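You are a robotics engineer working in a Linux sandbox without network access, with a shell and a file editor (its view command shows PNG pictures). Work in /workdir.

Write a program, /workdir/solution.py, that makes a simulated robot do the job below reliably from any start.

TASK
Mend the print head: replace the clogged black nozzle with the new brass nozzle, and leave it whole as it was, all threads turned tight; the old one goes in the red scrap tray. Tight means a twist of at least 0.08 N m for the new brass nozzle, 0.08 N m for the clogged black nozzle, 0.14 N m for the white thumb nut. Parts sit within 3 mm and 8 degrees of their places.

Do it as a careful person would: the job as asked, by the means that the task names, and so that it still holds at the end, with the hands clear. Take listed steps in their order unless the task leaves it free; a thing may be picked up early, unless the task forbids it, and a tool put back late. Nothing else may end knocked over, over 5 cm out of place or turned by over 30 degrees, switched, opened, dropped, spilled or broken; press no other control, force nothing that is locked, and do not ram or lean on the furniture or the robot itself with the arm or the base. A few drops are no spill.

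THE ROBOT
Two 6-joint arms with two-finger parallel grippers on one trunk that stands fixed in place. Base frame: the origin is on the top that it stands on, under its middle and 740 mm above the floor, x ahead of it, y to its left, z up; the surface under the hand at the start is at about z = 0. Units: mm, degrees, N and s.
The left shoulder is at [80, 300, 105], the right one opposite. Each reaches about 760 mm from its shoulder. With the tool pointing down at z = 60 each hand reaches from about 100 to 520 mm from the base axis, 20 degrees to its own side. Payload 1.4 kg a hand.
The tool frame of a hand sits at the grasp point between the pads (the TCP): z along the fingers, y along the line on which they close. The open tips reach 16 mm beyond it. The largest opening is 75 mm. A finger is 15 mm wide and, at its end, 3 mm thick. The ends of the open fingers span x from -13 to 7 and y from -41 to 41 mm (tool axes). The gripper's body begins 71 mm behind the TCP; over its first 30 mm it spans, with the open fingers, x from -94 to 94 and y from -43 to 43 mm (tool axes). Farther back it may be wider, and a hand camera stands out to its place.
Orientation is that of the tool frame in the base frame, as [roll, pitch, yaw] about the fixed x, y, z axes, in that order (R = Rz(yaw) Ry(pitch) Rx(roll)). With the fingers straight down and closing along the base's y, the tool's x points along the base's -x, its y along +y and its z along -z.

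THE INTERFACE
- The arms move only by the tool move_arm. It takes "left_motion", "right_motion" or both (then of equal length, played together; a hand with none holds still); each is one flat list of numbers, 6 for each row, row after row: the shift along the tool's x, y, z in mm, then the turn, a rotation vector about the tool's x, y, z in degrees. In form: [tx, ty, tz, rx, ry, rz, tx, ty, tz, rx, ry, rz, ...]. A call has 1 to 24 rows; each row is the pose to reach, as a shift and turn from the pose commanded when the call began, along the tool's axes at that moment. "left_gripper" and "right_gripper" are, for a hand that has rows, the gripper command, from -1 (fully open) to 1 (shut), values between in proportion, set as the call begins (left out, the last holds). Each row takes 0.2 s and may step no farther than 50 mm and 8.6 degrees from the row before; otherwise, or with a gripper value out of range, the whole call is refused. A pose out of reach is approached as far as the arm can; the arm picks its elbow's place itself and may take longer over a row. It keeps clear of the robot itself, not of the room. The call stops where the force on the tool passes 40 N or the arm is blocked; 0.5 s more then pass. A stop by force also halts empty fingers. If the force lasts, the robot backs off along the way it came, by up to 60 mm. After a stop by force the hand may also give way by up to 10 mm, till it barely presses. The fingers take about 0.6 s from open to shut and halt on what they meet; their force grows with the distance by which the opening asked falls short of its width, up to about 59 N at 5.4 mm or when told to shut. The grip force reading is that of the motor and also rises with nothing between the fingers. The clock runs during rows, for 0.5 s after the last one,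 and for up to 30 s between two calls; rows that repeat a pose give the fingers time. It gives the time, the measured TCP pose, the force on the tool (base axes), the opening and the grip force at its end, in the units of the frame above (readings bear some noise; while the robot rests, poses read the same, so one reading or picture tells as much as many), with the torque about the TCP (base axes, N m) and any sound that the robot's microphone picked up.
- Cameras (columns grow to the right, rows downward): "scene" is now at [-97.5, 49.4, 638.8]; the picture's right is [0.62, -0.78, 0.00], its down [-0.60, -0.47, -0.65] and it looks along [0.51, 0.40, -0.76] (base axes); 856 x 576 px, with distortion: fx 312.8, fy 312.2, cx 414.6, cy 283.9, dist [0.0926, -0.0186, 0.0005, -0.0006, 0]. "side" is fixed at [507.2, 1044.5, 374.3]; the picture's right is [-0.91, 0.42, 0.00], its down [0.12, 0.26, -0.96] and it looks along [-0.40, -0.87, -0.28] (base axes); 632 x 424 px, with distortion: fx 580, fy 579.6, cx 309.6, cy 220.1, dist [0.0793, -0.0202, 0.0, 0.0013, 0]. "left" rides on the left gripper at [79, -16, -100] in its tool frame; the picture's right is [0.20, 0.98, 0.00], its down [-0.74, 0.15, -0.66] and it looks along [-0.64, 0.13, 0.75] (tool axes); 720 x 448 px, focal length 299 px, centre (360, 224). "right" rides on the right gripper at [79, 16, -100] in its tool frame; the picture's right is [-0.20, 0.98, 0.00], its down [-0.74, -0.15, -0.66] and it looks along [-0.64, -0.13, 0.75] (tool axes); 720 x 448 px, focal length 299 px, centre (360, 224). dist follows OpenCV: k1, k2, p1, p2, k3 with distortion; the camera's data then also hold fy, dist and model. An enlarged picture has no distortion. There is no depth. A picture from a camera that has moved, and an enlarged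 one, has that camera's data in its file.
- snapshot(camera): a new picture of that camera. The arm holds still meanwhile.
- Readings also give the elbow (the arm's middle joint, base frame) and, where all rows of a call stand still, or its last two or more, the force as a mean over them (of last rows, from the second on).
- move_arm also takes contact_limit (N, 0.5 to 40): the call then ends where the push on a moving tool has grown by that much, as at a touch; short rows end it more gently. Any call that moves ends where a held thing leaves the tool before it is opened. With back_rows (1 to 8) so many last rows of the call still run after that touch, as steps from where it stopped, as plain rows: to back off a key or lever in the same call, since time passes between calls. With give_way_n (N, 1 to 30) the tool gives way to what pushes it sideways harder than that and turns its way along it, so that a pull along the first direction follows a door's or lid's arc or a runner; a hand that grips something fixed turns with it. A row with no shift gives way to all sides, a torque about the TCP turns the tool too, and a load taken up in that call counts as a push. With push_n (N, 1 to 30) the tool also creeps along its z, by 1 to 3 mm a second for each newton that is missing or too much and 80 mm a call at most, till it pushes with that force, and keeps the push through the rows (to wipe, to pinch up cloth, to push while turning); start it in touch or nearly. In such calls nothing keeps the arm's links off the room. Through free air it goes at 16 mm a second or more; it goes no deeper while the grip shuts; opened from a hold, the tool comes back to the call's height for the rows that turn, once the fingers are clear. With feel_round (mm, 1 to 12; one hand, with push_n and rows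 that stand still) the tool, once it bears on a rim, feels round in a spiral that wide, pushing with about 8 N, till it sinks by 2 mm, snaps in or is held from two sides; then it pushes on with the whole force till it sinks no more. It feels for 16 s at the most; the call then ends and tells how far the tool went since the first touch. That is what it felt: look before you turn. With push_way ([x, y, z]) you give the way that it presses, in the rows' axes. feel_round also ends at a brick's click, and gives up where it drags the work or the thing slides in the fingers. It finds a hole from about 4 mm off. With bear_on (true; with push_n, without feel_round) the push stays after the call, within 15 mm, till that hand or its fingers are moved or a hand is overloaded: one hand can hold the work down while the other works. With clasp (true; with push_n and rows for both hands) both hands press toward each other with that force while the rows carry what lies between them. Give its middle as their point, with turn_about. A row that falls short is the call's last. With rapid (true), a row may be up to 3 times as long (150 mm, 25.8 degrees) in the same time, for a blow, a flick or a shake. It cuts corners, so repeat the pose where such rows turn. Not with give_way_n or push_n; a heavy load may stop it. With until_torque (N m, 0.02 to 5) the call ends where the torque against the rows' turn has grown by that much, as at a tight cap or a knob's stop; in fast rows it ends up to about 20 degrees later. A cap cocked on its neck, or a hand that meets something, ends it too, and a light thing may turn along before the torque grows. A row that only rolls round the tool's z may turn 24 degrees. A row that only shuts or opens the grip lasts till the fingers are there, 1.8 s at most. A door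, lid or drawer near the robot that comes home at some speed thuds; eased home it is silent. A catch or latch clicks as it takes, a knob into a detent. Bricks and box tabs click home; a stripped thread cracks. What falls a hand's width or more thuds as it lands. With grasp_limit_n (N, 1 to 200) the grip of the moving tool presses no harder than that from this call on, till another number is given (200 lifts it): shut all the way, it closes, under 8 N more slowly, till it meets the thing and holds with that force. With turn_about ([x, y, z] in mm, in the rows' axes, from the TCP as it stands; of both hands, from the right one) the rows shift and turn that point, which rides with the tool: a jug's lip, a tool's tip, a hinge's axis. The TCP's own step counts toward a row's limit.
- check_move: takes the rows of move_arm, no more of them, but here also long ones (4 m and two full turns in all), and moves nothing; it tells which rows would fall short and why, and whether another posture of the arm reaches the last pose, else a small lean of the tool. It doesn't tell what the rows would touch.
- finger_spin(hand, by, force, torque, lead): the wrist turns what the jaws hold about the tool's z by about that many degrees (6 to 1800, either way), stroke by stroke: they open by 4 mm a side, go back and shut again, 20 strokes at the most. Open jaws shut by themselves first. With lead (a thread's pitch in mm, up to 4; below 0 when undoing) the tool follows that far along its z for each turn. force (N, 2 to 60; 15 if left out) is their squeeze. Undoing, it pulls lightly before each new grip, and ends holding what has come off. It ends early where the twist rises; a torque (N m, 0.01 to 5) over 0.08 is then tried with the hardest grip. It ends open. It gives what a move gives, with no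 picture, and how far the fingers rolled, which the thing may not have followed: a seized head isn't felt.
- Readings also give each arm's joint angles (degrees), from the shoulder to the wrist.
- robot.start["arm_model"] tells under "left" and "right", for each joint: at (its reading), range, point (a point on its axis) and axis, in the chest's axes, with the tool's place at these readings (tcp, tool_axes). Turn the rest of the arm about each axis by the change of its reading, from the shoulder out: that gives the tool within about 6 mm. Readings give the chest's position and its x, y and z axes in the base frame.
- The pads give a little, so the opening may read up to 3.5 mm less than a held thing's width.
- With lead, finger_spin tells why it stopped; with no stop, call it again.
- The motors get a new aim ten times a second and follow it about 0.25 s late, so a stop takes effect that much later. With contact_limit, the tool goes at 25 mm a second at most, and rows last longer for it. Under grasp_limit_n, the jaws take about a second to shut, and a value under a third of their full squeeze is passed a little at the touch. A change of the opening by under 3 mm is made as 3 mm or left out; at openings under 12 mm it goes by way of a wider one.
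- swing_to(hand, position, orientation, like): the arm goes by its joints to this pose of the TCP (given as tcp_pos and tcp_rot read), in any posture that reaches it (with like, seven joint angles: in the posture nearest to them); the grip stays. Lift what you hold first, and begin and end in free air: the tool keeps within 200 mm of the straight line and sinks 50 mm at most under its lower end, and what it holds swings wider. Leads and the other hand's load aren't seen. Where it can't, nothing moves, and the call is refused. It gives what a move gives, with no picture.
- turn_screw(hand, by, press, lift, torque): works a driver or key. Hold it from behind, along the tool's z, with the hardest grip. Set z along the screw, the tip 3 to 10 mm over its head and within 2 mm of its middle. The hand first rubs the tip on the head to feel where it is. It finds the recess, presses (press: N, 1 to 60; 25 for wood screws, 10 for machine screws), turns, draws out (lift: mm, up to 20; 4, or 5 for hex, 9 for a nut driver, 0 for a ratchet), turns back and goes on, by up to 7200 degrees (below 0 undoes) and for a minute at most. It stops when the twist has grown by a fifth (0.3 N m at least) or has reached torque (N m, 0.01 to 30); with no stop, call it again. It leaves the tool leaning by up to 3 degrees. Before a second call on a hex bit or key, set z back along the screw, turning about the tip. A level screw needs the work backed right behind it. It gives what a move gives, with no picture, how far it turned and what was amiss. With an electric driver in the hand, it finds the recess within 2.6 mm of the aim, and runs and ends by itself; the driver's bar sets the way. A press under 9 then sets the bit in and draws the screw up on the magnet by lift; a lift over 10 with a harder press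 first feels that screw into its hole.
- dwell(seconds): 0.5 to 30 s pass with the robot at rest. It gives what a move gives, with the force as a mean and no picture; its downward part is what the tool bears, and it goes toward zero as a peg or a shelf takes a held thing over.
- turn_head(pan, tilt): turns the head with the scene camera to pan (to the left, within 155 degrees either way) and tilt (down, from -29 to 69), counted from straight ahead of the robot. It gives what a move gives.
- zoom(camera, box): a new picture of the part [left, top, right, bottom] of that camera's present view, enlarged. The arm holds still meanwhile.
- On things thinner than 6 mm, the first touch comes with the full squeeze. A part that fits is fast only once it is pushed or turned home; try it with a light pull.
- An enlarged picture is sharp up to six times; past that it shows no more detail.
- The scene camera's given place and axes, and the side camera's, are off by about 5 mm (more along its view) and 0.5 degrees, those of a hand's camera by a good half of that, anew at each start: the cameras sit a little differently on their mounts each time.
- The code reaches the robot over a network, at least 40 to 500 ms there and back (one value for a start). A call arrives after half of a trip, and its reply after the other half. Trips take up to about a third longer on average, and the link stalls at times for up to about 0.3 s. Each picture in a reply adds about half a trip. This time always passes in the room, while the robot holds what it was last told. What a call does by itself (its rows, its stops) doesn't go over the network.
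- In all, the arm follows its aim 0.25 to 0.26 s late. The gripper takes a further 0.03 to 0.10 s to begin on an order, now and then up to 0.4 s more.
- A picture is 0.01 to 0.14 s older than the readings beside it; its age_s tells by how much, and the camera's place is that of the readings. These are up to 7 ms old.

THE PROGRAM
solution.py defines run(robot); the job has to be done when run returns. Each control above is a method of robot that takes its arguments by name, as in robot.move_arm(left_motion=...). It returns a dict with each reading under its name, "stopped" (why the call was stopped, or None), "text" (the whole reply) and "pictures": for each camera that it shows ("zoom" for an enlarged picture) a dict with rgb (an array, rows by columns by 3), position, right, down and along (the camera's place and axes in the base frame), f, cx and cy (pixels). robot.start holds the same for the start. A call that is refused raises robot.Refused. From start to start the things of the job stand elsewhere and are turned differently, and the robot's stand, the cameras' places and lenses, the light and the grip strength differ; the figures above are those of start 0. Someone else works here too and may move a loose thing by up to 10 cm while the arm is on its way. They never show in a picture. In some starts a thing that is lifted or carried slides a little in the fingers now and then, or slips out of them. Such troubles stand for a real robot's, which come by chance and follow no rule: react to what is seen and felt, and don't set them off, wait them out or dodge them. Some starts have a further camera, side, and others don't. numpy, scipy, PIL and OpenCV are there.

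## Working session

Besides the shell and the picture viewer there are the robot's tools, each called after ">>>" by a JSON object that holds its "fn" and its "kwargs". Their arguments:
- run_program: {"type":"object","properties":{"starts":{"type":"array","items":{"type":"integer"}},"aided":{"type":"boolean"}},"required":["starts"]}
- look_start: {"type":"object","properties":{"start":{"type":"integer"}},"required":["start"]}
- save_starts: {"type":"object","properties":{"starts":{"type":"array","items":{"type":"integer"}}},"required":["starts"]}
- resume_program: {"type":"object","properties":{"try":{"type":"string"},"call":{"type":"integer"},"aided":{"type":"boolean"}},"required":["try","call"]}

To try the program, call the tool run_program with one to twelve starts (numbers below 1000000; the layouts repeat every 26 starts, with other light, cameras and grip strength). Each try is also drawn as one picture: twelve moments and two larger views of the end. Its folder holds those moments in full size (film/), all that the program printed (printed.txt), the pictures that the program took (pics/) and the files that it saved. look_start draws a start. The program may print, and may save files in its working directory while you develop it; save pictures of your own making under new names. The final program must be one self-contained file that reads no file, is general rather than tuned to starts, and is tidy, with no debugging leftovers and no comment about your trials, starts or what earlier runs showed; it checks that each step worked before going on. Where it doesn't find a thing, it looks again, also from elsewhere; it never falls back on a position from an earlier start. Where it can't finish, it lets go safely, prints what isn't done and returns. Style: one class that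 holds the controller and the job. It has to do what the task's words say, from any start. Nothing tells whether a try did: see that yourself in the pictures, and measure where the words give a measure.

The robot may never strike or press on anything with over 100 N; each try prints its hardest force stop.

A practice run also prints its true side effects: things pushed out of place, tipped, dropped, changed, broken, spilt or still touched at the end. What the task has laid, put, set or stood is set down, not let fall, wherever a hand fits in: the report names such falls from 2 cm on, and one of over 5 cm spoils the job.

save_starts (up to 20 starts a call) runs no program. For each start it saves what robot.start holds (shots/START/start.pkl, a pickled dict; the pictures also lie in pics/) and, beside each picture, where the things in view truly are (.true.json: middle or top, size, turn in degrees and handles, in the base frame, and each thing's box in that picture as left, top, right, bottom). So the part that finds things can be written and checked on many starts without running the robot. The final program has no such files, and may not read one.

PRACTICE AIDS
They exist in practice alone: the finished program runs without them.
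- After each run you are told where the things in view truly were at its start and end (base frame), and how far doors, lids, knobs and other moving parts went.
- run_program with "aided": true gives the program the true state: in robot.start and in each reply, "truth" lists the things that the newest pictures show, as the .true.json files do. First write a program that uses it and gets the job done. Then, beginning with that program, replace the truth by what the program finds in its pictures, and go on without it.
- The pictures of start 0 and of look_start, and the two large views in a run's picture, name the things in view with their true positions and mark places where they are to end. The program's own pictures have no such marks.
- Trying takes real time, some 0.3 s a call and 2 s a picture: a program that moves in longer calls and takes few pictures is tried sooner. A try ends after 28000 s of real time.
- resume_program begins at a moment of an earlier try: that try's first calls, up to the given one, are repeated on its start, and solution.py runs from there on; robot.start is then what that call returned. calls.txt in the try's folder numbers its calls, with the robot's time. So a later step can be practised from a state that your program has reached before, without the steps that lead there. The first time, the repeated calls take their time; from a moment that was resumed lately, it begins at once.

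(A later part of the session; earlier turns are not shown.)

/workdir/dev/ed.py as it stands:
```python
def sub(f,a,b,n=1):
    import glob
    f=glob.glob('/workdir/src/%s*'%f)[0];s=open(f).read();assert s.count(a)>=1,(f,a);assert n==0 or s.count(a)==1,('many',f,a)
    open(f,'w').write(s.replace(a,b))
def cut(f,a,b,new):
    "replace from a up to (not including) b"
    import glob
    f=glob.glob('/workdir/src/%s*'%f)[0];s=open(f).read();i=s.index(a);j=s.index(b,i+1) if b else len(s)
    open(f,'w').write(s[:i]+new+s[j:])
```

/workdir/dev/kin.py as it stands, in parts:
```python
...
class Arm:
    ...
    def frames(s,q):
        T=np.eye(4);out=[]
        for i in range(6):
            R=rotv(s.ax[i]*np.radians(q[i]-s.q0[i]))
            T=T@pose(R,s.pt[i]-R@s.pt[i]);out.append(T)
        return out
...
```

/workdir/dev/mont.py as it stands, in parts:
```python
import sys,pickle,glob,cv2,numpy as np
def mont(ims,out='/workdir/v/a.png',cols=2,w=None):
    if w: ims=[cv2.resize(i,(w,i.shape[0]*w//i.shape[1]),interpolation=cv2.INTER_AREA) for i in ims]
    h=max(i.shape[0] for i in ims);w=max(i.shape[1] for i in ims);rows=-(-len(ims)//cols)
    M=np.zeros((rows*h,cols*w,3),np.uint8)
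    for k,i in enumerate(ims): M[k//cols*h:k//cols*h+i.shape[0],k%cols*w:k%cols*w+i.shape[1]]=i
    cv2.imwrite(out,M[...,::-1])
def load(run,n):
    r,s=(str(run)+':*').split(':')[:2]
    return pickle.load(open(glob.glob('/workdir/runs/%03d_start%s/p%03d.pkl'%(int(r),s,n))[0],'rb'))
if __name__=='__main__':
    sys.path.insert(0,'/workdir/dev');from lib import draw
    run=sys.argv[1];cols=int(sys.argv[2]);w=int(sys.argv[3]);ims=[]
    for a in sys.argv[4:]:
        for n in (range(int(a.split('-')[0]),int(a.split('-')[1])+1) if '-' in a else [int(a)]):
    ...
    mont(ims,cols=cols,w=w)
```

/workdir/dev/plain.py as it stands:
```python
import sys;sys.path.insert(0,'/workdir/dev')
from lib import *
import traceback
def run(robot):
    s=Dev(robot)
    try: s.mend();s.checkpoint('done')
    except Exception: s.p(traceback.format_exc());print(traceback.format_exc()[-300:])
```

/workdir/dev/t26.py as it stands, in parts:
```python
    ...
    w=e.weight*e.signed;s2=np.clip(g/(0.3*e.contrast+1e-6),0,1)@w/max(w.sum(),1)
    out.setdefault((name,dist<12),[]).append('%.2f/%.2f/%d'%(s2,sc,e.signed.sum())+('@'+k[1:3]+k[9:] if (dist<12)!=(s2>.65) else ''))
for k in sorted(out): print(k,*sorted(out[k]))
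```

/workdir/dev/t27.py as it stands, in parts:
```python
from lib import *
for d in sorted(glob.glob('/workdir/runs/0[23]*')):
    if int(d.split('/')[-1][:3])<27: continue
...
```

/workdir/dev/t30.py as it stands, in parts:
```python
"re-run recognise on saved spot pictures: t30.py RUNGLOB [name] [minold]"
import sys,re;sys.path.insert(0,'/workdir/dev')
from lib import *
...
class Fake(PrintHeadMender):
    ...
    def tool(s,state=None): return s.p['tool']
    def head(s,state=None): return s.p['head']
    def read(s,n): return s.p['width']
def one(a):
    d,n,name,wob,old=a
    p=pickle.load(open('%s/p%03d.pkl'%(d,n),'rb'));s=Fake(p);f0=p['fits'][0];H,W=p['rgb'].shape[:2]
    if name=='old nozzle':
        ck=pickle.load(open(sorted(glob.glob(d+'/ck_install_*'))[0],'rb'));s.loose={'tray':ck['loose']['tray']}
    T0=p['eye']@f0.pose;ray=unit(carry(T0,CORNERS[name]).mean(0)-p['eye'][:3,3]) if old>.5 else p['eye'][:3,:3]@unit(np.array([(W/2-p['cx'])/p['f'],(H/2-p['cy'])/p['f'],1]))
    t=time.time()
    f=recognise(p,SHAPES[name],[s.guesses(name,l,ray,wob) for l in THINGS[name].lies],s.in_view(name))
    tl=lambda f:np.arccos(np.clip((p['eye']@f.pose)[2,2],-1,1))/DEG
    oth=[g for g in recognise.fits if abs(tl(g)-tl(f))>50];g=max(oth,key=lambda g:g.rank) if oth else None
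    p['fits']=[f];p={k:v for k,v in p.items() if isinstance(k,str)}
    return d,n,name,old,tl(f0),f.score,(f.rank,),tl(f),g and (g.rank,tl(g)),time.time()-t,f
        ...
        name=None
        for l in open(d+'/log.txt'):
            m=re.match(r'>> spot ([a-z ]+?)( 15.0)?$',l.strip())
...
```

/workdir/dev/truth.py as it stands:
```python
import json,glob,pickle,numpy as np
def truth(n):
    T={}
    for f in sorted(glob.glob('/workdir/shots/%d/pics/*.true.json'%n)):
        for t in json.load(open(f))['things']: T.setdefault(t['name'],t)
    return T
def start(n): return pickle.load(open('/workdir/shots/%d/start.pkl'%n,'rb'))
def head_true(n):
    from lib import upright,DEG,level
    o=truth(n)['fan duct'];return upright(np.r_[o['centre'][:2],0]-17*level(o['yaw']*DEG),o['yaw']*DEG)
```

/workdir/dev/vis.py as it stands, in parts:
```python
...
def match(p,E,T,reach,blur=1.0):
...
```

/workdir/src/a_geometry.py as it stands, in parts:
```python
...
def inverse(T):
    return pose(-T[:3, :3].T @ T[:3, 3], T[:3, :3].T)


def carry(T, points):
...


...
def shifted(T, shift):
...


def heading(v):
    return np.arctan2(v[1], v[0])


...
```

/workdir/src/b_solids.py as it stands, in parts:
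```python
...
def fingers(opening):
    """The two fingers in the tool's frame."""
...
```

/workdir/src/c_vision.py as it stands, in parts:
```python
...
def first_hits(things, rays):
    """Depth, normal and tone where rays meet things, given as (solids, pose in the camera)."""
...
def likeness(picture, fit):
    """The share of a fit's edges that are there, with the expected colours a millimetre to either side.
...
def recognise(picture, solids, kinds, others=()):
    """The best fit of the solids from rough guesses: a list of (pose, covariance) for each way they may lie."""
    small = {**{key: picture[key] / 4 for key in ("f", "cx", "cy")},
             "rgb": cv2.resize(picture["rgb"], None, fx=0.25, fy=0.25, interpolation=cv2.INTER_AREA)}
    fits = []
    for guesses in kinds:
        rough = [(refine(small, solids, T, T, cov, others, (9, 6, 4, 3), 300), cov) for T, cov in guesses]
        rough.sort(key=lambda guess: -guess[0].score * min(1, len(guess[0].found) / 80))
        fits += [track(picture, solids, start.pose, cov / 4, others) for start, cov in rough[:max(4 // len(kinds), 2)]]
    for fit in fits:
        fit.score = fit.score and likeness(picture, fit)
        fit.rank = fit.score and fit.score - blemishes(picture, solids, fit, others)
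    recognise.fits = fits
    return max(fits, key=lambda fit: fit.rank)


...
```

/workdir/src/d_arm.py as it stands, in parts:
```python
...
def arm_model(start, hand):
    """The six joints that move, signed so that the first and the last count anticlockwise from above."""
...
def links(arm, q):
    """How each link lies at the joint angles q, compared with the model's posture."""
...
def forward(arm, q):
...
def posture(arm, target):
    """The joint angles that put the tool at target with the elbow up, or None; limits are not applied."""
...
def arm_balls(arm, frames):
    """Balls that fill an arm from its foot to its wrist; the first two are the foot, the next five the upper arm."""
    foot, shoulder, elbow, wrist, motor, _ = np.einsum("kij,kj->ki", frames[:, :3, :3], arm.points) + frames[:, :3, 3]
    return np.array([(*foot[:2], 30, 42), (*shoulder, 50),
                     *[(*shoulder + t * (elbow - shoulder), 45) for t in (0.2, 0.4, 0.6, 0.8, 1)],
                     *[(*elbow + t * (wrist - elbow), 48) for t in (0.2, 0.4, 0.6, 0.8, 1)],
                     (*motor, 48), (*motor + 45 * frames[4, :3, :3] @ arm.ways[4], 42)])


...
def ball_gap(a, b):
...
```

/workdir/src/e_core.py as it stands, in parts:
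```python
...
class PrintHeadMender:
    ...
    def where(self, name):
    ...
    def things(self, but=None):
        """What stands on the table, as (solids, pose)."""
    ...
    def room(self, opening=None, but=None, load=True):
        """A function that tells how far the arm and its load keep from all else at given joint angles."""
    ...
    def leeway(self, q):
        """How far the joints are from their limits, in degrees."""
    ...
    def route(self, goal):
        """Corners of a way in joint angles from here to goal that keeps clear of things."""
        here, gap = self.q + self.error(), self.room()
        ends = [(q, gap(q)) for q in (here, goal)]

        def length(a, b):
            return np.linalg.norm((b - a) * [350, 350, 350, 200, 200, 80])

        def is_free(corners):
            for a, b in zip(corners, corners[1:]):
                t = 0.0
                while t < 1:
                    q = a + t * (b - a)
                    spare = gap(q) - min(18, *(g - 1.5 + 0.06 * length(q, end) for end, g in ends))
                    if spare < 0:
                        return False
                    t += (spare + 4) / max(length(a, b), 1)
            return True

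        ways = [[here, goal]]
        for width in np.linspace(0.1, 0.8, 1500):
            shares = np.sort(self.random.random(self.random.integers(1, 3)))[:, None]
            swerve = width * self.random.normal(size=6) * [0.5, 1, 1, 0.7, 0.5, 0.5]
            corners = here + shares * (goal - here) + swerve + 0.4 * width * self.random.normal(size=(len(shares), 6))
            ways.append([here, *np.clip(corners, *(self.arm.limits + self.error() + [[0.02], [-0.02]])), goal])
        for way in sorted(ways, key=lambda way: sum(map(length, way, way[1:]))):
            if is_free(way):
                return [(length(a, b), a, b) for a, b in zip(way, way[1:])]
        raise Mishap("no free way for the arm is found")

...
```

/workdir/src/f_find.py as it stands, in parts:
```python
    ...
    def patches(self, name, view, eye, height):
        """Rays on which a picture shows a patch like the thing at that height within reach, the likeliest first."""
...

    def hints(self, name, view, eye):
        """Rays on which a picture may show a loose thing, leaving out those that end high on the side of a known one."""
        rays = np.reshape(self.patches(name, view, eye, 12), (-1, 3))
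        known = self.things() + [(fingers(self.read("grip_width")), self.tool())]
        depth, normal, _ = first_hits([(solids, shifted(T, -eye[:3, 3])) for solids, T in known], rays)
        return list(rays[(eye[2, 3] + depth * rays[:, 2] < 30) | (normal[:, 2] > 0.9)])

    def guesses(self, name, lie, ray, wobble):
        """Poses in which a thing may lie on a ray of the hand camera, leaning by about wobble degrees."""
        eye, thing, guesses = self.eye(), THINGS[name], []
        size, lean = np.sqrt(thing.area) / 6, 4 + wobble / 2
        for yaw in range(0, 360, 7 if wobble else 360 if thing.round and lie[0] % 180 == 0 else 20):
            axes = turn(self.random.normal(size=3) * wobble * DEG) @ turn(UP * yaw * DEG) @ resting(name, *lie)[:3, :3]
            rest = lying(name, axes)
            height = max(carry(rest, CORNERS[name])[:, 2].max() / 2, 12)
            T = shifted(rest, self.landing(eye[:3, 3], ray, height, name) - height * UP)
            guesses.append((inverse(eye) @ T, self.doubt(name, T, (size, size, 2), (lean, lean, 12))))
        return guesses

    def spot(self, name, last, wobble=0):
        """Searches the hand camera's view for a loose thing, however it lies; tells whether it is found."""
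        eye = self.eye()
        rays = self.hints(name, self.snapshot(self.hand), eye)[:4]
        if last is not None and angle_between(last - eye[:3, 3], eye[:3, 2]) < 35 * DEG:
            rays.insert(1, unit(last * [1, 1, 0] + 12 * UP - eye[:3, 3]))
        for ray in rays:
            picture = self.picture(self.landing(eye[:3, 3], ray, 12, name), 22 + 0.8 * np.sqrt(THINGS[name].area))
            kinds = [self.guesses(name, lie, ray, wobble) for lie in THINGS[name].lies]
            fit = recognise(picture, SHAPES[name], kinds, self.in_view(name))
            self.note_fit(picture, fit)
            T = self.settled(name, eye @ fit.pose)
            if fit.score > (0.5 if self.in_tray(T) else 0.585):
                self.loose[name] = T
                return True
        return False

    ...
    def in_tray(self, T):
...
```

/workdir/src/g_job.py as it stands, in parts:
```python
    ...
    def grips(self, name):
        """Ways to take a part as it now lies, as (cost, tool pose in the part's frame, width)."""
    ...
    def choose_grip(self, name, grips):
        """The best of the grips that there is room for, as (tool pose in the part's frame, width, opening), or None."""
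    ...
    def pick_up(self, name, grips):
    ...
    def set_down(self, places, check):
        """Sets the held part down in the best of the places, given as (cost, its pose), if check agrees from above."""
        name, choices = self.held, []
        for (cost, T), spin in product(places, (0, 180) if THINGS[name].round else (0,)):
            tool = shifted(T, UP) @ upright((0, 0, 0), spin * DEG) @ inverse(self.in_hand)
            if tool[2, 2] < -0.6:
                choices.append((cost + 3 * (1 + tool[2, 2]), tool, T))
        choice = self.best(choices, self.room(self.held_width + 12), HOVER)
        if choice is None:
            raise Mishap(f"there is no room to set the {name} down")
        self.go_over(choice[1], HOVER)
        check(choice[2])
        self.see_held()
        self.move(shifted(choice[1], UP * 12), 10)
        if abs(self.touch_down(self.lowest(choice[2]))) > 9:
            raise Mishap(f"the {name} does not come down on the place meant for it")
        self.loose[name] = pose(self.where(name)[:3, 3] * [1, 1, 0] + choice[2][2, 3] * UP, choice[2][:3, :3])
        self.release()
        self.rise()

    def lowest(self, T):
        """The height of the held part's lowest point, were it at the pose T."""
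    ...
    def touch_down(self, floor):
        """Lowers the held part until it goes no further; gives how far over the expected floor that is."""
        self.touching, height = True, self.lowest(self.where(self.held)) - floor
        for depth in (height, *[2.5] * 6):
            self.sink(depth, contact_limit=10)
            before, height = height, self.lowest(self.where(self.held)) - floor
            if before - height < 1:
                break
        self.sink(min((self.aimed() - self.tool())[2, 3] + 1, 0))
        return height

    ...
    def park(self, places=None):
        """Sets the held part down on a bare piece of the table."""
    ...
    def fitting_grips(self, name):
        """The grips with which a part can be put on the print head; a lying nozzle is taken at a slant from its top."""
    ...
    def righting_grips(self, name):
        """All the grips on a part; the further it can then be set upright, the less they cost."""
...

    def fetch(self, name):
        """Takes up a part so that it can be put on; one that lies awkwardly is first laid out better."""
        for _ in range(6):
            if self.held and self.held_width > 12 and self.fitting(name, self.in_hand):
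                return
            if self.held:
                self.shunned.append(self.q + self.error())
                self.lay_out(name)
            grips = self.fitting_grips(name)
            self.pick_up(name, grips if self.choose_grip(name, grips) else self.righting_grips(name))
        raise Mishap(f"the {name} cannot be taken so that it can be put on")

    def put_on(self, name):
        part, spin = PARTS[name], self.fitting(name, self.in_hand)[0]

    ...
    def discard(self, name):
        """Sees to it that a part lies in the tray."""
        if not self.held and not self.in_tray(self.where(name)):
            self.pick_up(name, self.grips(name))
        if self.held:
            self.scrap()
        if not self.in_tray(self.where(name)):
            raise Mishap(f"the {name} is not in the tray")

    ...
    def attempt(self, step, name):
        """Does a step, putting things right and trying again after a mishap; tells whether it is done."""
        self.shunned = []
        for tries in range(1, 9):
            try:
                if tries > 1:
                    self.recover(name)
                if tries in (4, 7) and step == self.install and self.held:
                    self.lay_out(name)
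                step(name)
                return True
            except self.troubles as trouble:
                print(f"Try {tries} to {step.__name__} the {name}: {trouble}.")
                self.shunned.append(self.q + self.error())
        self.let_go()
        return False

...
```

View /workdir/v/a.png

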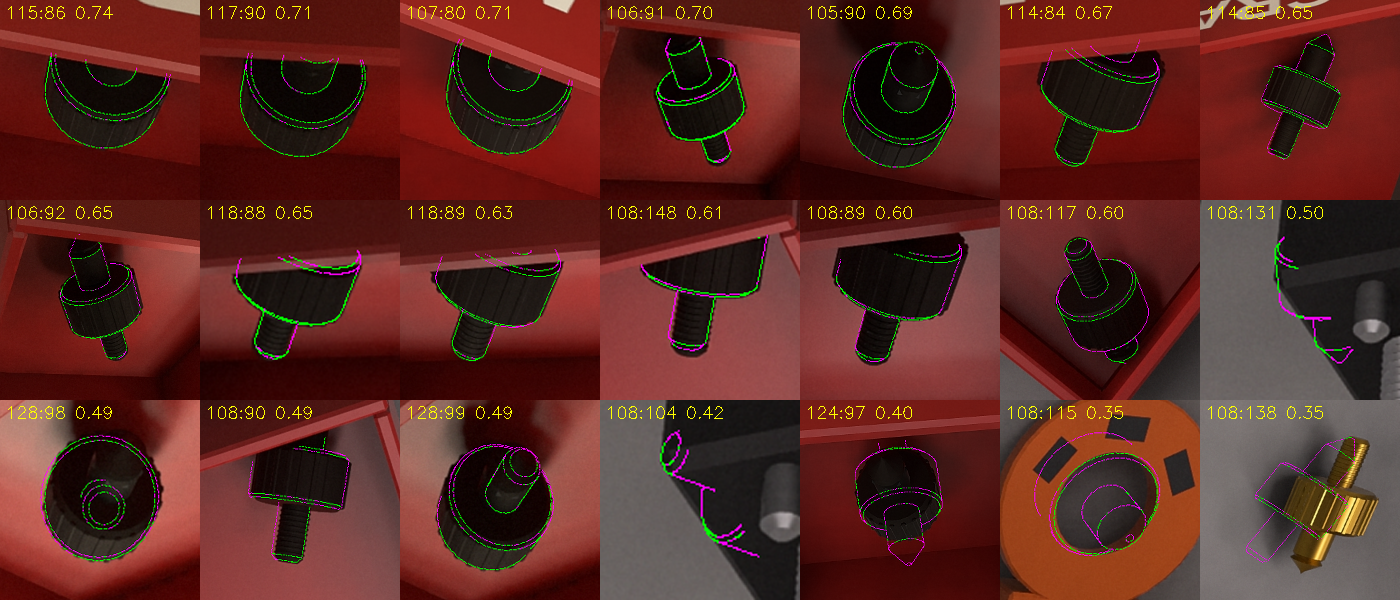

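```bash
cd /workdir; cat > /tmp/h.py <<'EOF'
import sys,re;sys.path.insert(0,'/workdir/dev')
from lib import *
o=[]
for d in sorted(glob.glob('/workdir/runs/0[23]*')):
    if not os.path.exists(d+'/log.txt'): continue
    for l in open(d+'/log.txt'):
        m=re.match(r'\s+pic (\d+) find_head score ([\d.]+)',l)
        if m:
            p=pickle.load(open('%s/p%03d.pkl'%(d,int(m.group(1))),'rb'));f=p['fits'][0]
            if len(f.found)>30: o.append((round(likeness(p,f),2),float(m.group(2)),d[14:].replace('_start',':')))
print(' '.join('%.2f/%.2f'%a[:2] for a in sorted(o)))
EOF
python3 /tmp/h.py; dev/lg 036_start8 | awk '/^#47[0-9] /,/^#484 /' | cut -c1-250 | tail -16; dev/lg 036_start15 | awk '/^#88[6-9] /,/^#900 /' | cut -c1-250 | tail -22
```

```text
0.17/0.15 0.18/0.15 0.18/0.17 0.19/0.21 0.21/0.21 0.22/0.21 0.29/0.29 0.51/0.46 0.64/0.59 0.64/0.75 0.67/0.63 0.67/0.63 0.67/0.78 0.68/0.78 0.69/0.63 0.69/0.64 0.69/0.64 0.69/0.64 0.71/0.77 0.71/0.80 0.72/0.81 0.75/0.71 0.75/0.72 0.75/0.72 0.75/0.83 0.75/0.83 0.76/0.72 0.76/0.84 0.76/0.84 0.76/0.85 0.76/0.86 0.77/0.73 0.77/0.73 0.77/0.73 0.77/0.73 0.77/0.73 0.78/0.86 0.79/0.74
#472 819s/982 3r -> p [-19 96.4 62.8] z [-0.2 1.8] j6 68 F [-0.8 -0.3 2.7] Tz -0.06 w 24.6 4.1
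 pic 180 bare n 344 top [0.07 0.04]
 pic 181 see_held score 0.35 n 585 moved [-0.1 0.1 0.2 0.5 -0.1 0 ] rel [-21.5 98 -39.6 0.2 0.4]
#475 821s/986 2r -> p [-18.1 98.8 50.3] z [-0.6 1.4] j6 68 F [0.9 0.6 2.9] Tz -0.06 w 24.6 4.2
#476 824s/989 10r {'contact_limit': 10} -> p [-17.9 99.1 36.4] z [-0.8 1.8] j6 69 F [-0.1 0.4 1.6] Tz -0.09 w 24.6 3.7
#477 824s/990 2r {'contact_limit': 10} -> p [-17.9 98.5 34 ] z [-0.8 1.6] j6 69 F [-1.2 0.2 3.8] Tz -0.06 w 24.6 3.5
#478 826s/991 2r {'contact_limit': 10} -> p [-18.1 99.1 32.3] z [-0.7 1.8] j6 69 F [1.2 0.9 7.1] Tz -0.1 w 24.6 4.3
#479 827s/993 2r {'contact_limit': 10} -> p [-18.1 99.1 31.2] z [-0.6 1.9] j6 69 F [-0.6 0.2 6.9] Tz -0.06 w 24.6 4.3
#480 828s/994 2r {'contact_limit': 10} -> p [-18.5 99.1 28.5] z [-0.6 1.9] j6 69 F [-0.6 -0.2 6.9] Tz -0.05 w 24.6 4.5
#481 829s/995 2r {'contact_limit': 10} -> p [-18.5 98.8 25.5] z [-0.6 1.8] j6 69 F [-0.3 -0.9 6.7] Tz -0.07 w 24.6 4.3
#482 830s/996 2r {'contact_limit': 10} -> p [-17.8 98.6 22.5] z [-0.6 1.8] j6 69 F [-0.6 0 6.5] Tz -0.04 w 24.6 4.3
#483 831s/997 2r -> p [-17.8 98.8 22.5] z [-0.6 1.8] j6 69 F [1 -0.2 5.4] Tz -0.08 w 24.6 4.2
!! drop Mishap('the heater sock does not come down on the place meant for it')
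 CMP heater sock none ([372.0, -259.0, 14.0], 1)
>> recover heater sock
#484 833s/1000 8r -> p [-17.6 100.5 58.5] z [-0.6 1.9] j6 69 F [0.2 0.5 -3.5] Tz -0.01 w 24.6 4.7
#887 1452s/1637 12r -> p [99.6 98.9 62.3] z [-0.5 1.3] j6 -34 F [-3.9 3.3 -1.1] Tz -0.06 w 23.9 5.9
 pic 347 bare n 415 top [0.07 0.03]
 pic 348 see_held score 0.35 n 563 moved [-1 -0.1 -1.4 0.6 -1.3 0 ] rel [99.9 100.3 -31.8 -0.1 0.1]
#890 1454s/1640 3r -> p [99.6 97.6 41.1] z [-0.3 0.8] j6 -34 F [0.3 0.5 2.4] Tz -0.07 w 23.9 6.0
#891 1456s/1643 9r {'contact_limit': 10} -> p [99.3 98.5 29.2] z [-0.4 1 ] j6 -34 F [-1.6 1.1 1.6] Tz -0.05 w 23.9 6.5
#892 1457s/1644 2r {'contact_limit': 10} -> p [99 98.3 26.6] z [-0.4 1 ] j6 -34 F [2.2 -3.4 5.8] Tz -0.01 w 23.9 6.1
#893 1458s/1645 2r {'contact_limit': 10} -> p [99.9 98.7 25.3] z [-0.3 1.1] j6 -34 F [0.6 -1.3 8.6] Tz 0.0 w 23.9 5.5
#894 1459s/1646 2r {'contact_limit': 10} -> p [99.2 98.3 23.7] z [-0.4 1.1] j6 -34 F [-0.4 -1.3 8.3] Tz 0.0 w 23.9 5.9
#895 1460s/1647 2r {'contact_limit': 10} -> p [98.7 98.1 20.6] z [-0.5 1.2] j6 -34 F [0.3 -1.4 8.4] Tz -0.03 w 23.9 5.6
#896 1461s/1649 2r {'contact_limit': 10} -> p [99.1 98.3 18.7] z [-0.5 1.5] j6 -34 F [2.8 -1.5 7.6] Tz -0.02 w 23.9 6.0
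#897 1462s/1650 2r {'contact_limit': 10} -> p [99.3 97.9 15.6] z [-0.7 1.3] j6 -34 F [0.7 -0.6 10.1] Tz -0.11 w 24.5 5.3
#898 1463s/1651 2r -> p [99.1 98 15.9] z [-0.7 1.3] j6 -34 F [-3.1 2.2 4.1] Tz -0.06 w 24.4 4.6
!! drop Mishap('the heater sock does not come down on the place meant for it')
 CMP heater sock none ([301.0, 188.0, 14.0], 0)
>> recover heater sock
#899 1466s/1654 10r -> p [97.9 99.5 47.6] z [-0.9 1.7] j6 -34 F [-0.7 -0.2 -0.4] Tz 0.03 w 23.9 5.5 stopped in row 8 (left hand): the held thing left the tool; the commanded pose is now the measured one
#900 1467s/1655 3r -> p [98 101.2 59.6] z [-1 2.1] j6 -34 F [1.3 0.9 -3.5] Tz -0.05 w 23.9 5.7
```

```bash
cd /workdir; cat > /tmp/c.py <<'EOF'
import sys,re;sys.path.insert(0,'/workdir/dev')
from lib import *
import truth as TR
class Refused(Exception): pass
ck=pickle.load(open('/workdir/runs/036_start20/ck_bare.pkl','rb'))
s=PrintHeadMender.__new__(PrintHeadMender);vars(s).update(ck)
p=pickle.load(open('/workdir/runs/036_start20/p136.pkl','rb'))
T=shifted(p['tool'],-14*UP);q=posture(s.arm,T);print('q',q/DEG,'tool',T[:3,3])
b=arm_balls(s.arm,links(s.arm,q));L=s.loose.get('leaflet');print('leaflet',L is not None and (L[:3,3],heading(L[:3,0])/DEG))
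for k,t in TR.truth(20).items(): print(k,t['centre'],t.get('size'),t['yaw'])
f=LEAFLET[0].fence@inverse(L)
for x in b: print(x.round(),round((f[:,:3]@x[:3]+f[:,3]).max()-x[3]),round(ball_gap(x[None],s.idle)))
print(s.idle.round())
EOF
python3 /tmp/c.py; ls runs/036_start20; grep -n "" runs/036_start20/calls.txt | sed -n 346,350p | cut -c1-200
```

```text
q [ 45.59  22.44 115.94  56.02 133.17  68.74] tool [ 352.32 -206.74   47.91]
leaflet (array([ 526.57, -160.39,    0.  ]), np.float64(-51.4962192295723))
fan duct [284.0, -314.0, 90.0] [72.0, 38.0, 16.0] -45.0
new brass nozzle [310.0, -257.0, 9.0] [18.0, 18.0, 33.0] 138.0
heater sock [272.0, -302.0, 80.0] [28.0, 28.0, 27.0] -45.0
white thumb nut [302.0, -332.0, 105.0] [22.0, 22.0, 13.0] -45.0
clogged black nozzle [272.0, -302.0, 86.0] [18.0, 18.0, 33.0] -45.0
calls.txt
ck_bare.pkl
ck_park_109.pkl
ck_park_135.pkl
ck_park_158.pkl
ck_park_204.pkl
ck_park_229.pkl
ck_park_301.pkl
ck_park_343.pkl
ck_park_370.pkl
ck_park_383.pkl
ck_park_430.pkl
ck_park_495.pkl
ck_park_521.pkl
ck_park_573.pkl
ck_remove_120.pkl
ck_remove_146.pkl
ck_remove_25.pkl
film
film.png
log.txt
p000.pkl
p001.pkl
p002.pkl
p003.pkl
p004.pkl
p005.pkl
p006.pkl
p007.pkl
p008.pkl
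p009.pkl
p010.pkl
p011.pkl
p012.pkl
p013.pkl
p014.pkl
p015.pkl
p016.pkl
p017.pkl
p018.pkl
p019.pkl
p020.pkl
p021.pkl
p022.pkl
p023.pkl
p024.pkl
p025.pkl
p026.pkl
p027.pkl
p028.pkl
p029.pkl
p030.pkl
p031.pkl
p032.pkl
p033.pkl
p034.pkl
p035.pkl
p036.pkl
p037.pkl
p038.pkl
p039.pkl
p040.pkl
p041.pkl
p042.pkl
p043.pkl
p044.pkl
p045.pkl
p046.pkl
p047.pkl
p048.pkl
p049.pkl
p050.pkl
p051.pkl
p052.pkl
p053.pkl
p054.pkl
p055.pkl
p056.pkl
p057.pkl
p058.pkl
p059.pkl
p060.pkl
p061.pkl
p062.pkl
p063.pkl
p064.pkl
p065.pkl
p066.pkl
p067.pkl
p068.pkl
p069.pkl
p070.pkl
p071.pkl
p072.pkl
p073.pkl
p074.pkl
p075.pkl
p076.pkl
p077.pkl
p078.pkl
p079.pkl
p080.pkl
p081.pkl
p082.pkl
p083.pkl
p084.pkl
p085.pkl
p086.pkl
p087.pkl
p088.pkl
p089.pkl
p090.pkl
p091.pkl
p092.pkl
p093.pkl
p094.pkl
p095.pkl
p096.pkl
p097.pkl
p098.pkl
p099.pkl
p100.pkl
p101.pkl
p102.pkl
p103.pkl
p104.pkl
p105.pkl
p106.pkl
p107.pkl
p108.pkl
p109.pkl
p110.pkl
p111.pkl
p112.pkl
p113.pkl
p114.pkl
p115.pkl
p116.pkl
p117.pkl
p118.pkl
p119.pkl
p120.pkl
p121.pkl
p122.pkl
p123.pkl
p124.pkl
p125.pkl
p126.pkl
p127.pkl
p128.pkl
p129.pkl
p130.pkl
p131.pkl
p132.pkl
p133.pkl
p134.pkl
p135.pkl
p136.pkl
p137.pkl
p138.pkl
p139.pkl
p140.pkl
p141.pkl
p142.pkl
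p143.pkl
p144.pkl
p145.pkl
p146.pkl
p147.pkl
p148.pkl
p149.pkl
p150.pkl
p151.pkl
p152.pkl
p153.pkl
p154.pkl
p155.pkl
p156.pkl
p157.pkl
p158.pkl
p159.pkl
p160.pkl
p161.pkl
p162.pkl
p163.pkl
p164.pkl
p165.pkl
p166.pkl
p167.pkl
p168.pkl
p169.pkl
p170.pkl
p171.pkl
p172.pkl
p173.pkl
p174.pkl
p175.pkl
p176.pkl
p177.pkl
p178.pkl
p179.pkl
p180.pkl
p181.pkl
p182.pkl
p183.pkl
p184.pkl
p185.pkl
p186.pkl
p187.pkl
p188.pkl
p189.pkl
p190.pkl
p191.pkl
p192.pkl
p193.pkl
p194.pkl
p195.pkl
p196.pkl
p197.pkl
p198.pkl
p199.pkl
p200.pkl
p201.pkl
p202.pkl
p203.pkl
p204.pkl
p205.pkl
p206.pkl
p207.pkl
p208.pkl
p209.pkl
p210.pkl
p211.pkl
p212.pkl
p213.pkl
p214.pkl
p215.pkl
p216.pkl
pics
printed.txt
solution.py
346:346 715.0 s zoom
347:347 715.6 s zoom
348:348 718.1 s move_arm
349:349 721.2 s move_arm
350:350 722.5 s move_armTraceback (most recent call last):
  File "/tmp/c.py", line 10, in <module>
    for k,t in TR.truth(20).items(): print(k,t['centre'],t.get('size'),t['yaw'])
                                             ~^^^^^^^^^^
KeyError: 'centre'
```

```bash
cd /workdir; sed -i "s/^for k,t in TR.truth(20).*/for k,t in TR.truth(20).items(): print(k,t.get('centre',t),t.get('size'),t.get('yaw'))/" /tmp/c.py; python3 /tmp/c.py | tail -38 | cut -c1-200 | grep -vE "nozzle|sock|nut|duct"; python3 - <<'EOF'
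import cv2,glob
a=cv2.imread('/workdir/runs/036_start20/film.png');print(a.shape)
print(sorted(glob.glob('/workdir/shots/20/pics/*.png')))
EOF
```

```text
red scrap tray inside {'name': 'red scrap tray inside', 'top': [167.0, -146.0, 4.0], 'size': [100.0, 70.0], 'yaw': -18.0} [100.0, 70.0] -18.0
mug [144.0, 399.0, 48.0] [116.0, 78.0, 95.0] 155.0
red scrap tray [167.0, -146.0, 14.0] [110.0, 80.0, 28.0] -18.0
print head leaflet [513.0, -157.0, 133.0] [420.0, 193.0, 265.0] -51.0
[  60. -300.   30.   42.] 313 475
[  74. -286.  105.   50.] 292 432
[  88. -271.  154.   45.] 305 412
[ 102. -257.  203.   45.] 312 391
[ 116. -242.  252.   45.] 320 374
[ 130. -228.  301.   45.] 328 362
[ 144. -214.  349.   45.] 335 356
[ 173. -184.  321.   48.] 282 309
[ 203. -154.  292.   48.] 232 267
[ 232. -125.  263.   48.] 182 226
[261. -95. 235.  48.] 132 189
[290. -65. 206.  48.] 82 155
[304. -51. 124.  48.] 24 151
[273. -82. 136.  42.] 73 187
[[ 60. 300.  30.  42.]
 [ 80. 296. 105.  50.]
 [ 83. 295. 158.  45.]
 [ 86. 295. 211.  45.]
 [ 90. 294. 263.  45.]
 [ 93. 293. 316.  45.]
 [ 96. 293. 369.  45.]
 [146. 283. 370.  48.]
 [195. 273. 372.  48.]
 [245. 263. 373.  48.]
 [294. 253. 375.  48.]
 [343. 243. 376.  48.]
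 [383. 235. 302.  48.]
 [427. 226. 303.  42.]
 [310. 242. 206. 105.]]
(1000, 1280, 3)
['/workdir/shots/20/pics/000_left.png', '/workdir/shots/20/pics/000_right.png', '/workdir/shots/20/pics/000_scene.png', '/workdir/shots/20/pics/000_side.png']
```

```bash
cd /workdir; cat dev/feas.py; python3 - <<'EOF'
import sys;sys.path.insert(0,'/workdir/dev')
from lib import *
import truth as TR
a=arm_model(TR.start(20),'right');print(a.limits/DEG);print(a.points,a.ways,a.zero/DEG)
EOF
python3 - <<'EOF'
import cv2,glob,numpy as np
fs=sorted(glob.glob('/workdir/runs/036_start20/film/*'));print(len(fs),fs[:3])
a=cv2.imread('/workdir/shots/20/pics/000_side.png');b=cv2.imread('/workdir/shots/20/pics/000_scene.png')
cv2.imwrite('/workdir/v/a.png',np.hstack([cv2.resize(a,(a.shape[1]*576//a.shape[0],576)),b]))
EOF
```

```text
from lib import *
import truth as TR
def make(n):
    class R: start=TR.start(n);Refused=KeyError
    s=Dev(R);s.choose_hand(TR.head_true(n));s.cheat(n);return s
def desc(s,name,c):
    if not c: return 'NONE'
    T=s.where(name)@c[0];return 'w%g/%g tilt%d lean%d'%(c[1],c[2],-np.arcsin(T[2,0])/DEG,np.arcsin(T[2,1])/DEG)
if __name__=='__main__':
  os.chdir('/tmp')
  for n in map(int,sys.argv[1:]):
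    s=make(n);o=[n];t=time.time()
    for name in ("thumb nut", "fan duct", "heater sock", "old nozzle"):
        if PARTS[name].tight:
            try: o.append((np.array(s.roll_range(name))/DEG).round())
            except Mishap: o.append('NOROLL')
        else: o.append(desc(s,name,s.choose_grip(name,s.grips(name))))
        del s.fitted[name]
    name='new nozzle';c=s.choose_grip(name,s.fitting_grips(name));o+=['| direct',desc(s,name,c)]
    if not c: o+=['| any',desc(s,name,s.choose_grip(name,s.grips(name)))]
    print(*o,'%.0fs'%(time.time()-t))
[[-148.  -88.    2.  -88.    2. -118.]
 [ 173.  118.  175.   88.  178.  118.]]
[[  59.9 -300.    64.4]
 [  79.9 -299.8  105.3]
 [  98.6 -299.7  368.7]
 [ 350.8 -298.1  371.1]
 [ 390.8 -297.9  297.3]
 [ 351.5 -297.8  261.8]] [[ 0.    0.    1.  ]
 [-0.01  1.    0.  ]
 [-0.01  1.    0.  ]
 [-0.01  1.    0.  ]
 [-1.   -0.01 -0.01]
 [-0.01 -0.01  1.  ]] [ 0.37  4.06 99.15 76.42 89.55 -0.7 ]
12 ['/workdir/runs/036_start20/film/00_0s.png', '/workdir/runs/036_start20/film/01_35s.png', '/workdir/runs/036_start20/film/02_71s.png']
```

View /workdir/v/a.png

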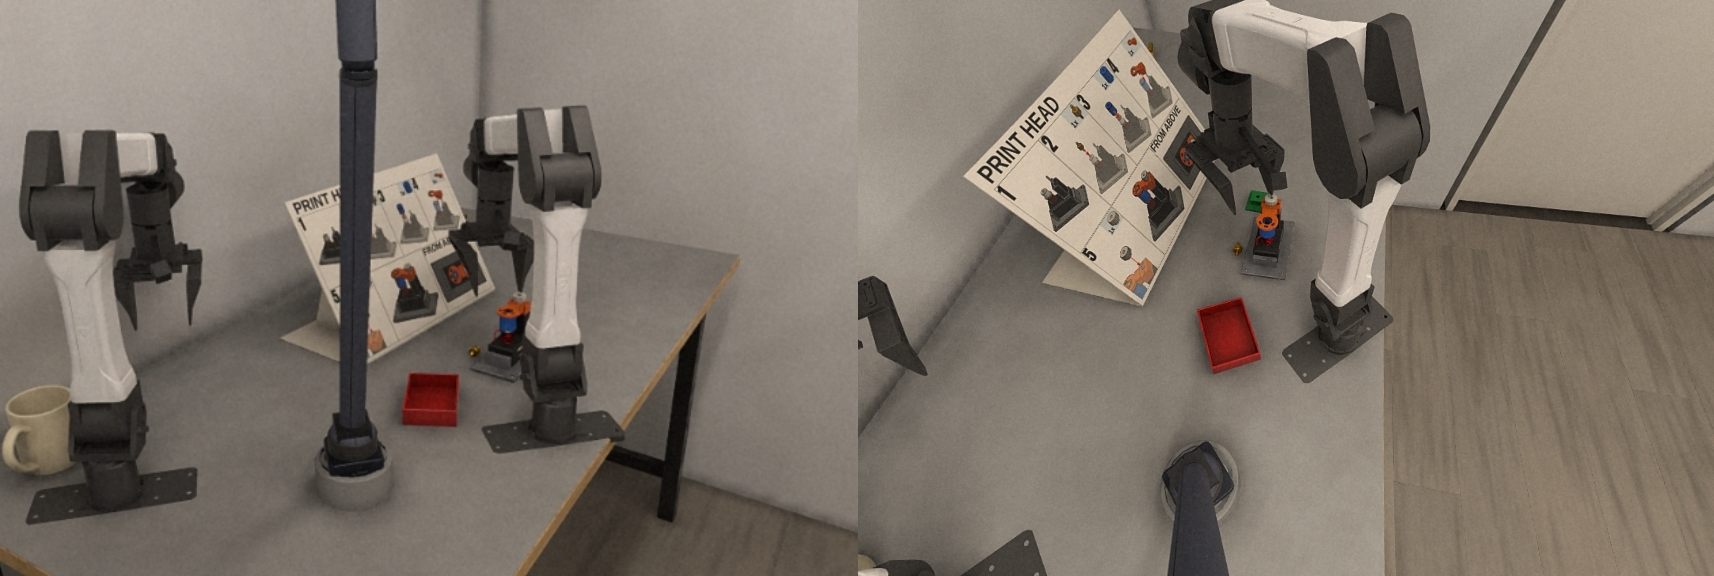

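```bash
cd /workdir; python3 dev/mont.py 036:0 2 600 71 82; cat > /tmp/c.py <<'EOF'
import sys,re;sys.path.insert(0,'/workdir/dev')
from lib import *
class Refused(Exception): pass
ck=pickle.load(open('/workdir/runs/036_start0/ck_bare.pkl','rb'))
s=PrintHeadMender.__new__(PrintHeadMender);vars(s).update(ck)
p=pickle.load(open('/workdir/runs/036_start0/p071.pkl','rb'))
T=p['eye']@p['fits'][0].pose;s.loose['fan duct']=T
for k,v in s.loose.items():
    L=inverse(s.head())@v;print(k,L[:3,3].round(),round(heading(L[:3,0])/DEG))
print('base',carry(inverse(s.head()),s.arm.points[0]))
gap=s.room(42,but='fan duct')
for c,g,w in s.grips('fan duct'):
    q=posture(s.arm,T@g);print(round(c,1),round(s.leeway(q)),q is not None and round(gap(q),1),end=' | ')
EOF
python3 /tmp/c.py
```

```text
leaflet [-24. 259.  -0.] 9
new nozzle [53. 89.  9.] -172
stand [167. -67.  -0.] -24
tray [-290.  -62.    0.] 10
thumb nut [-17. 103.   8.] 155
fan duct [ 14. 113.  12.] -44
heater sock [-182.   42.   19.] -145
base [  -5.72 -151.7    63.94]
0.0 -11 -1.6 | 2.5 -19 -10.0 | 2.5 -3 -1.6 | 5.0 -28 -32.3 | 5.0 4 -6.3 | 8.4 -39 -69.7 | 8.2 13 -10.5 | 0.0 28 -33.4 | 2.5 37 -3.6 | 2.5 19 -70.4 | 5.0 45 -3.5 | 5.0 9 -95.4 | 8.4 38 -1.0 | 8.2 -4 -104.1 | 
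```

View /workdir/v/a.png

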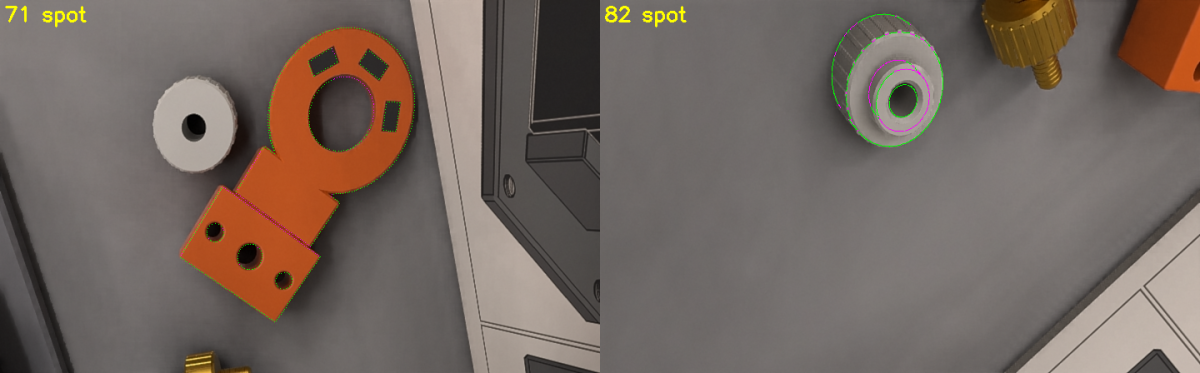

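```bash
cd /workdir; cat > /tmp/e1.py <<'EOF'
import sys;sys.path.insert(0,'/workdir/dev')
from ed import *
sub('c',"    recognise.fits = fits\n","")
sub('f',"(0.5 if self.in_tray(T) else 0.585)","(0.38 if self.in_tray(T) else 0.54)")
sub('g',"            if before - height < 1:\n","            if before - height < 1 or height < -3:\n")
sub('g','''        if abs(self.touch_down(self.lowest(choice[2]))) > 9:
''','''        if self.touch_down(self.lowest(choice[2])) > 9:
            self.littered.append(choice[2][:3, 3] * [1, 1, 0])
''')
sub('g','"""Lowers the held part until it goes no further; gives how far over the expected floor that is."""','"""Lowers the held part until it goes no further or must be sliding; gives its height over the expected floor."""')
sub('d','''for t in (0.2, 0.4, 0.6, 0.8, 1)],
                     (*motor, 48), (*motor + 45 * frames[4, :3, :3] @ arm.ways[4], 42)])''','''for t in (0.2, 0.4, 0.6, 0.8)],
                     (*wrist, 60), (*motor, 66), (*motor + 45 * frames[4, :3, :3] @ arm.ways[4], 48)])''')
sub('e',"np.linspace(0.1, 0.8, 1500)","np.linspace(0.1, 0.6, 1500)")
sub('e','''            if is_free(way):
''','''            if all(forward(self.arm, q)[2, 3] < 330 for q in way[1:-1]) and is_free(way):
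''')
cut('f','    def hints(','    def guesses(','''    def hints(self, name, view, eye):
        """Rays on which a picture may show a loose thing near the print head, and not high on the side of a known one."""
        rays = np.reshape(self.patches(name, view, eye, 12), (-1, 3))
        known = self.things() + [(fingers(self.read("grip_width")), self.tool())]
        depth, normal, _ = first_hits([(solids, shifted(T, -eye[:3, 3])) for solids, T in known], rays)
        near = (np.abs(carry(inverse(self.head()), eye[:3, 3] - rays * eye[2, 3] / rays[:, 2:]) - [0, 40, 0]) < (480, 290, 1)).all(1)
        return list(rays[near & ((eye[2, 3] + depth * rays[:, 2] < 30) | (normal[:, 2] > 0.9))])

''')
sub('g','''            grips = self.fitting_grips(name)
            self.pick_up(name, grips if self.choose_grip(name, grips) else self.righting_grips(name))
''','''            grips = self.fitting_grips(name)
            if not self.choose_grip(name, grips):
                self.make_room(name)
                grips = self.righting_grips(name)
            self.pick_up(name, grips)
''')
sub('g','''    def fetch(self, name):''','''    def move_aside(self, name):
        if not self.held:
            self.pick_up(name, self.grips(name))
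        self.park()

    def make_room(self, name):
        """Moves the other parts that lie close to a part away, for as long as it cannot be gripped."""
        apart = {other: np.linalg.norm((self.loose[other] - self.where(name))[:2, 3])
                 for other in PARTS if other in self.loose and other != name}
        for other in sorted(apart, key=apart.get):
            if apart[other] < 80 and not self.choose_grip(name, self.grips(name)):
                if self.choose_grip(other, self.grips(other)) and not self.in_tray(self.loose[other]):
                    self.attempt(self.move_aside, other)

    def fetch(self, name):''')
sub('g','''        if not self.held and not self.in_tray(self.where(name)):
''','''        if not self.held and not self.in_tray(self.where(name)):
            self.make_room(name)
''')
sub('g','print(f"Try {tries} to {step.__name__} the {name}: {trouble}.")','print(f"Try {tries} with the {name}: {trouble}.")')
EOF
python3 /tmp/e1.py; cd dev; export OMP_NUM_THREADS=1; (python3 feas.py 0 1 2 3 4 5 6 7 8 9 10 11 12 > /tmp/f1 &  python3 feas.py 13 14 15 16 17 18 19 20 21 22 23 24 25 > /tmp/f2; wait); cat /tmp/f1 /tmp/f2 | sed 's/  */ /g'
```

```text
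0 [-105. 105.] w34/48 tilt0 lean0 w28/42 tilt0 lean0 [-105. 105.] | direct w18/32 tilt33 lean14 1s
1 [-105. 105.] w34/48 tilt0 lean0 w28/42 tilt0 lean0 [-105. 105.] | direct NONE | any w18/32 tilt0 lean0 1s
2 [-105. 105.] w34/48 tilt0 lean0 w28/42 tilt0 lean0 [-105. 105.] | direct NONE | any w18/32 tilt-5 lean0 1s
3 [-105. 105.] w34/48 tilt0 lean0 w28/42 tilt0 lean0 [-105. 105.] | direct w18/32 tilt38 lean14 1s
4 [-105. 105.] w34/48 tilt0 lean0 w28/42 tilt0 lean0 [-105. 105.] | direct w18/32 tilt38 lean-14 1s
5 [-105. 105.] w34/48 tilt0 lean0 w28/42 tilt0 lean0 [-105. 105.] | direct NONE | any w18/32 tilt0 lean0 1s
6 [-105. 105.] w34/48 tilt0 lean0 w28/42 tilt0 lean0 [-105. 105.] | direct w18/32 tilt39 lean0 1s
7 [-5. 85.] w34/48 tilt12 lean0 w28/42 tilt0 lean0 [-105. 105.] | direct NONE | any w7.8/21.8 tilt14 lean14 1s
8 [-105. 105.] w34/48 tilt0 lean0 w28/42 tilt0 lean0 [-105. 105.] | direct NONE | any w18/32 tilt10 lean0 1s
9 [-105. 105.] w34/48 tilt0 lean0 w28/42 tilt0 lean0 [-105. 105.] | direct NONE | any w33/47 tilt0 lean0 1s
10 [-105. 105.] w34/48 tilt0 lean0 w28/42 tilt0 lean0 [-105. 105.] | direct w18/32 tilt39 lean0 1s
11 [-105. 105.] w34/48 tilt0 lean0 w28/42 tilt0 lean0 [-105. 105.] | direct NONE | any w18/32 tilt0 lean0 1s
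12 [-105. 105.] w34/48 tilt0 lean0 w28/42 tilt0 lean0 [-105. 105.] | direct NONE | any w18/32 tilt-8 lean0 1s
13 [-105. 105.] w34/48 tilt0 lean0 w28/42 tilt0 lean0 [-105. 105.] | direct NONE | any w18/32 tilt-9 lean14 1s
14 [-105. 105.] w34/48 tilt0 lean0 w28/42 tilt0 lean0 [-105. 105.] | direct w18/32 tilt39 lean0 0s
15 [-105. 105.] w34/48 tilt0 lean0 w28/42 tilt0 lean0 [-105. 105.] | direct NONE | any w18/32 tilt0 lean0 1s
16 [-105. 105.] w34/48 tilt0 lean0 w28/42 tilt0 lean0 [-105. 105.] | direct w18/32 tilt34 lean0 1s
17 [-105. 105.] w34/48 tilt0 lean0 w28/42 tilt0 lean0 [-105. 105.] | direct NONE | any w18/32 tilt-4 lean0 1s
18 [-105. 105.] w34/48 tilt0 lean0 w28/42 tilt0 lean0 [-105. 105.] | direct NONE | any w6/20 tilt0 lean0 1s
19 [-105. 105.] w34/48 tilt0 lean0 w28/42 tilt0 lean0 [-105. 105.] | direct NONE | any w18/32 tilt0 lean0 1s
20 [-105. 105.] w34/48 tilt0 lean0 w28/42 tilt0 lean0 [-105. 105.] | direct NONE | any w18/32 tilt0 lean-14 1s
21 [-105. 105.] w34/48 tilt0 lean0 w28/42 tilt0 lean0 [-105. 105.] | direct w18/32 tilt34 lean0 1s
22 [-105. 105.] w34/48 tilt0 lean0 w28/42 tilt0 lean0 [-105. 105.] | direct w18/32 tilt39 lean0 1s
23 [-105. 105.] w34/48 tilt0 lean0 w28/42 tilt0 lean0 [-105. 105.] | direct NONE | any w18/32 tilt0 lean0 1s
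24 [-105. 105.] w34/48 tilt0 lean0 w28/42 tilt0 lean0 [-105. 105.] | direct w18/32 tilt33 lean-14 1s
25 [-105. 105.] w34/48 tilt0 lean0 w28/42 tilt0 lean0 [-105. 105.] | direct NONE | any w18/32 tilt0 lean0 1s
```

```bash
cd /workdir; cp dev/plain.py solution.py; python3 -c "
import sys;sys.path.insert(0,'dev');import lib"; rm -rf runs/00* runs/01* runs/02[0-6]*
```

```text
(no output)
```

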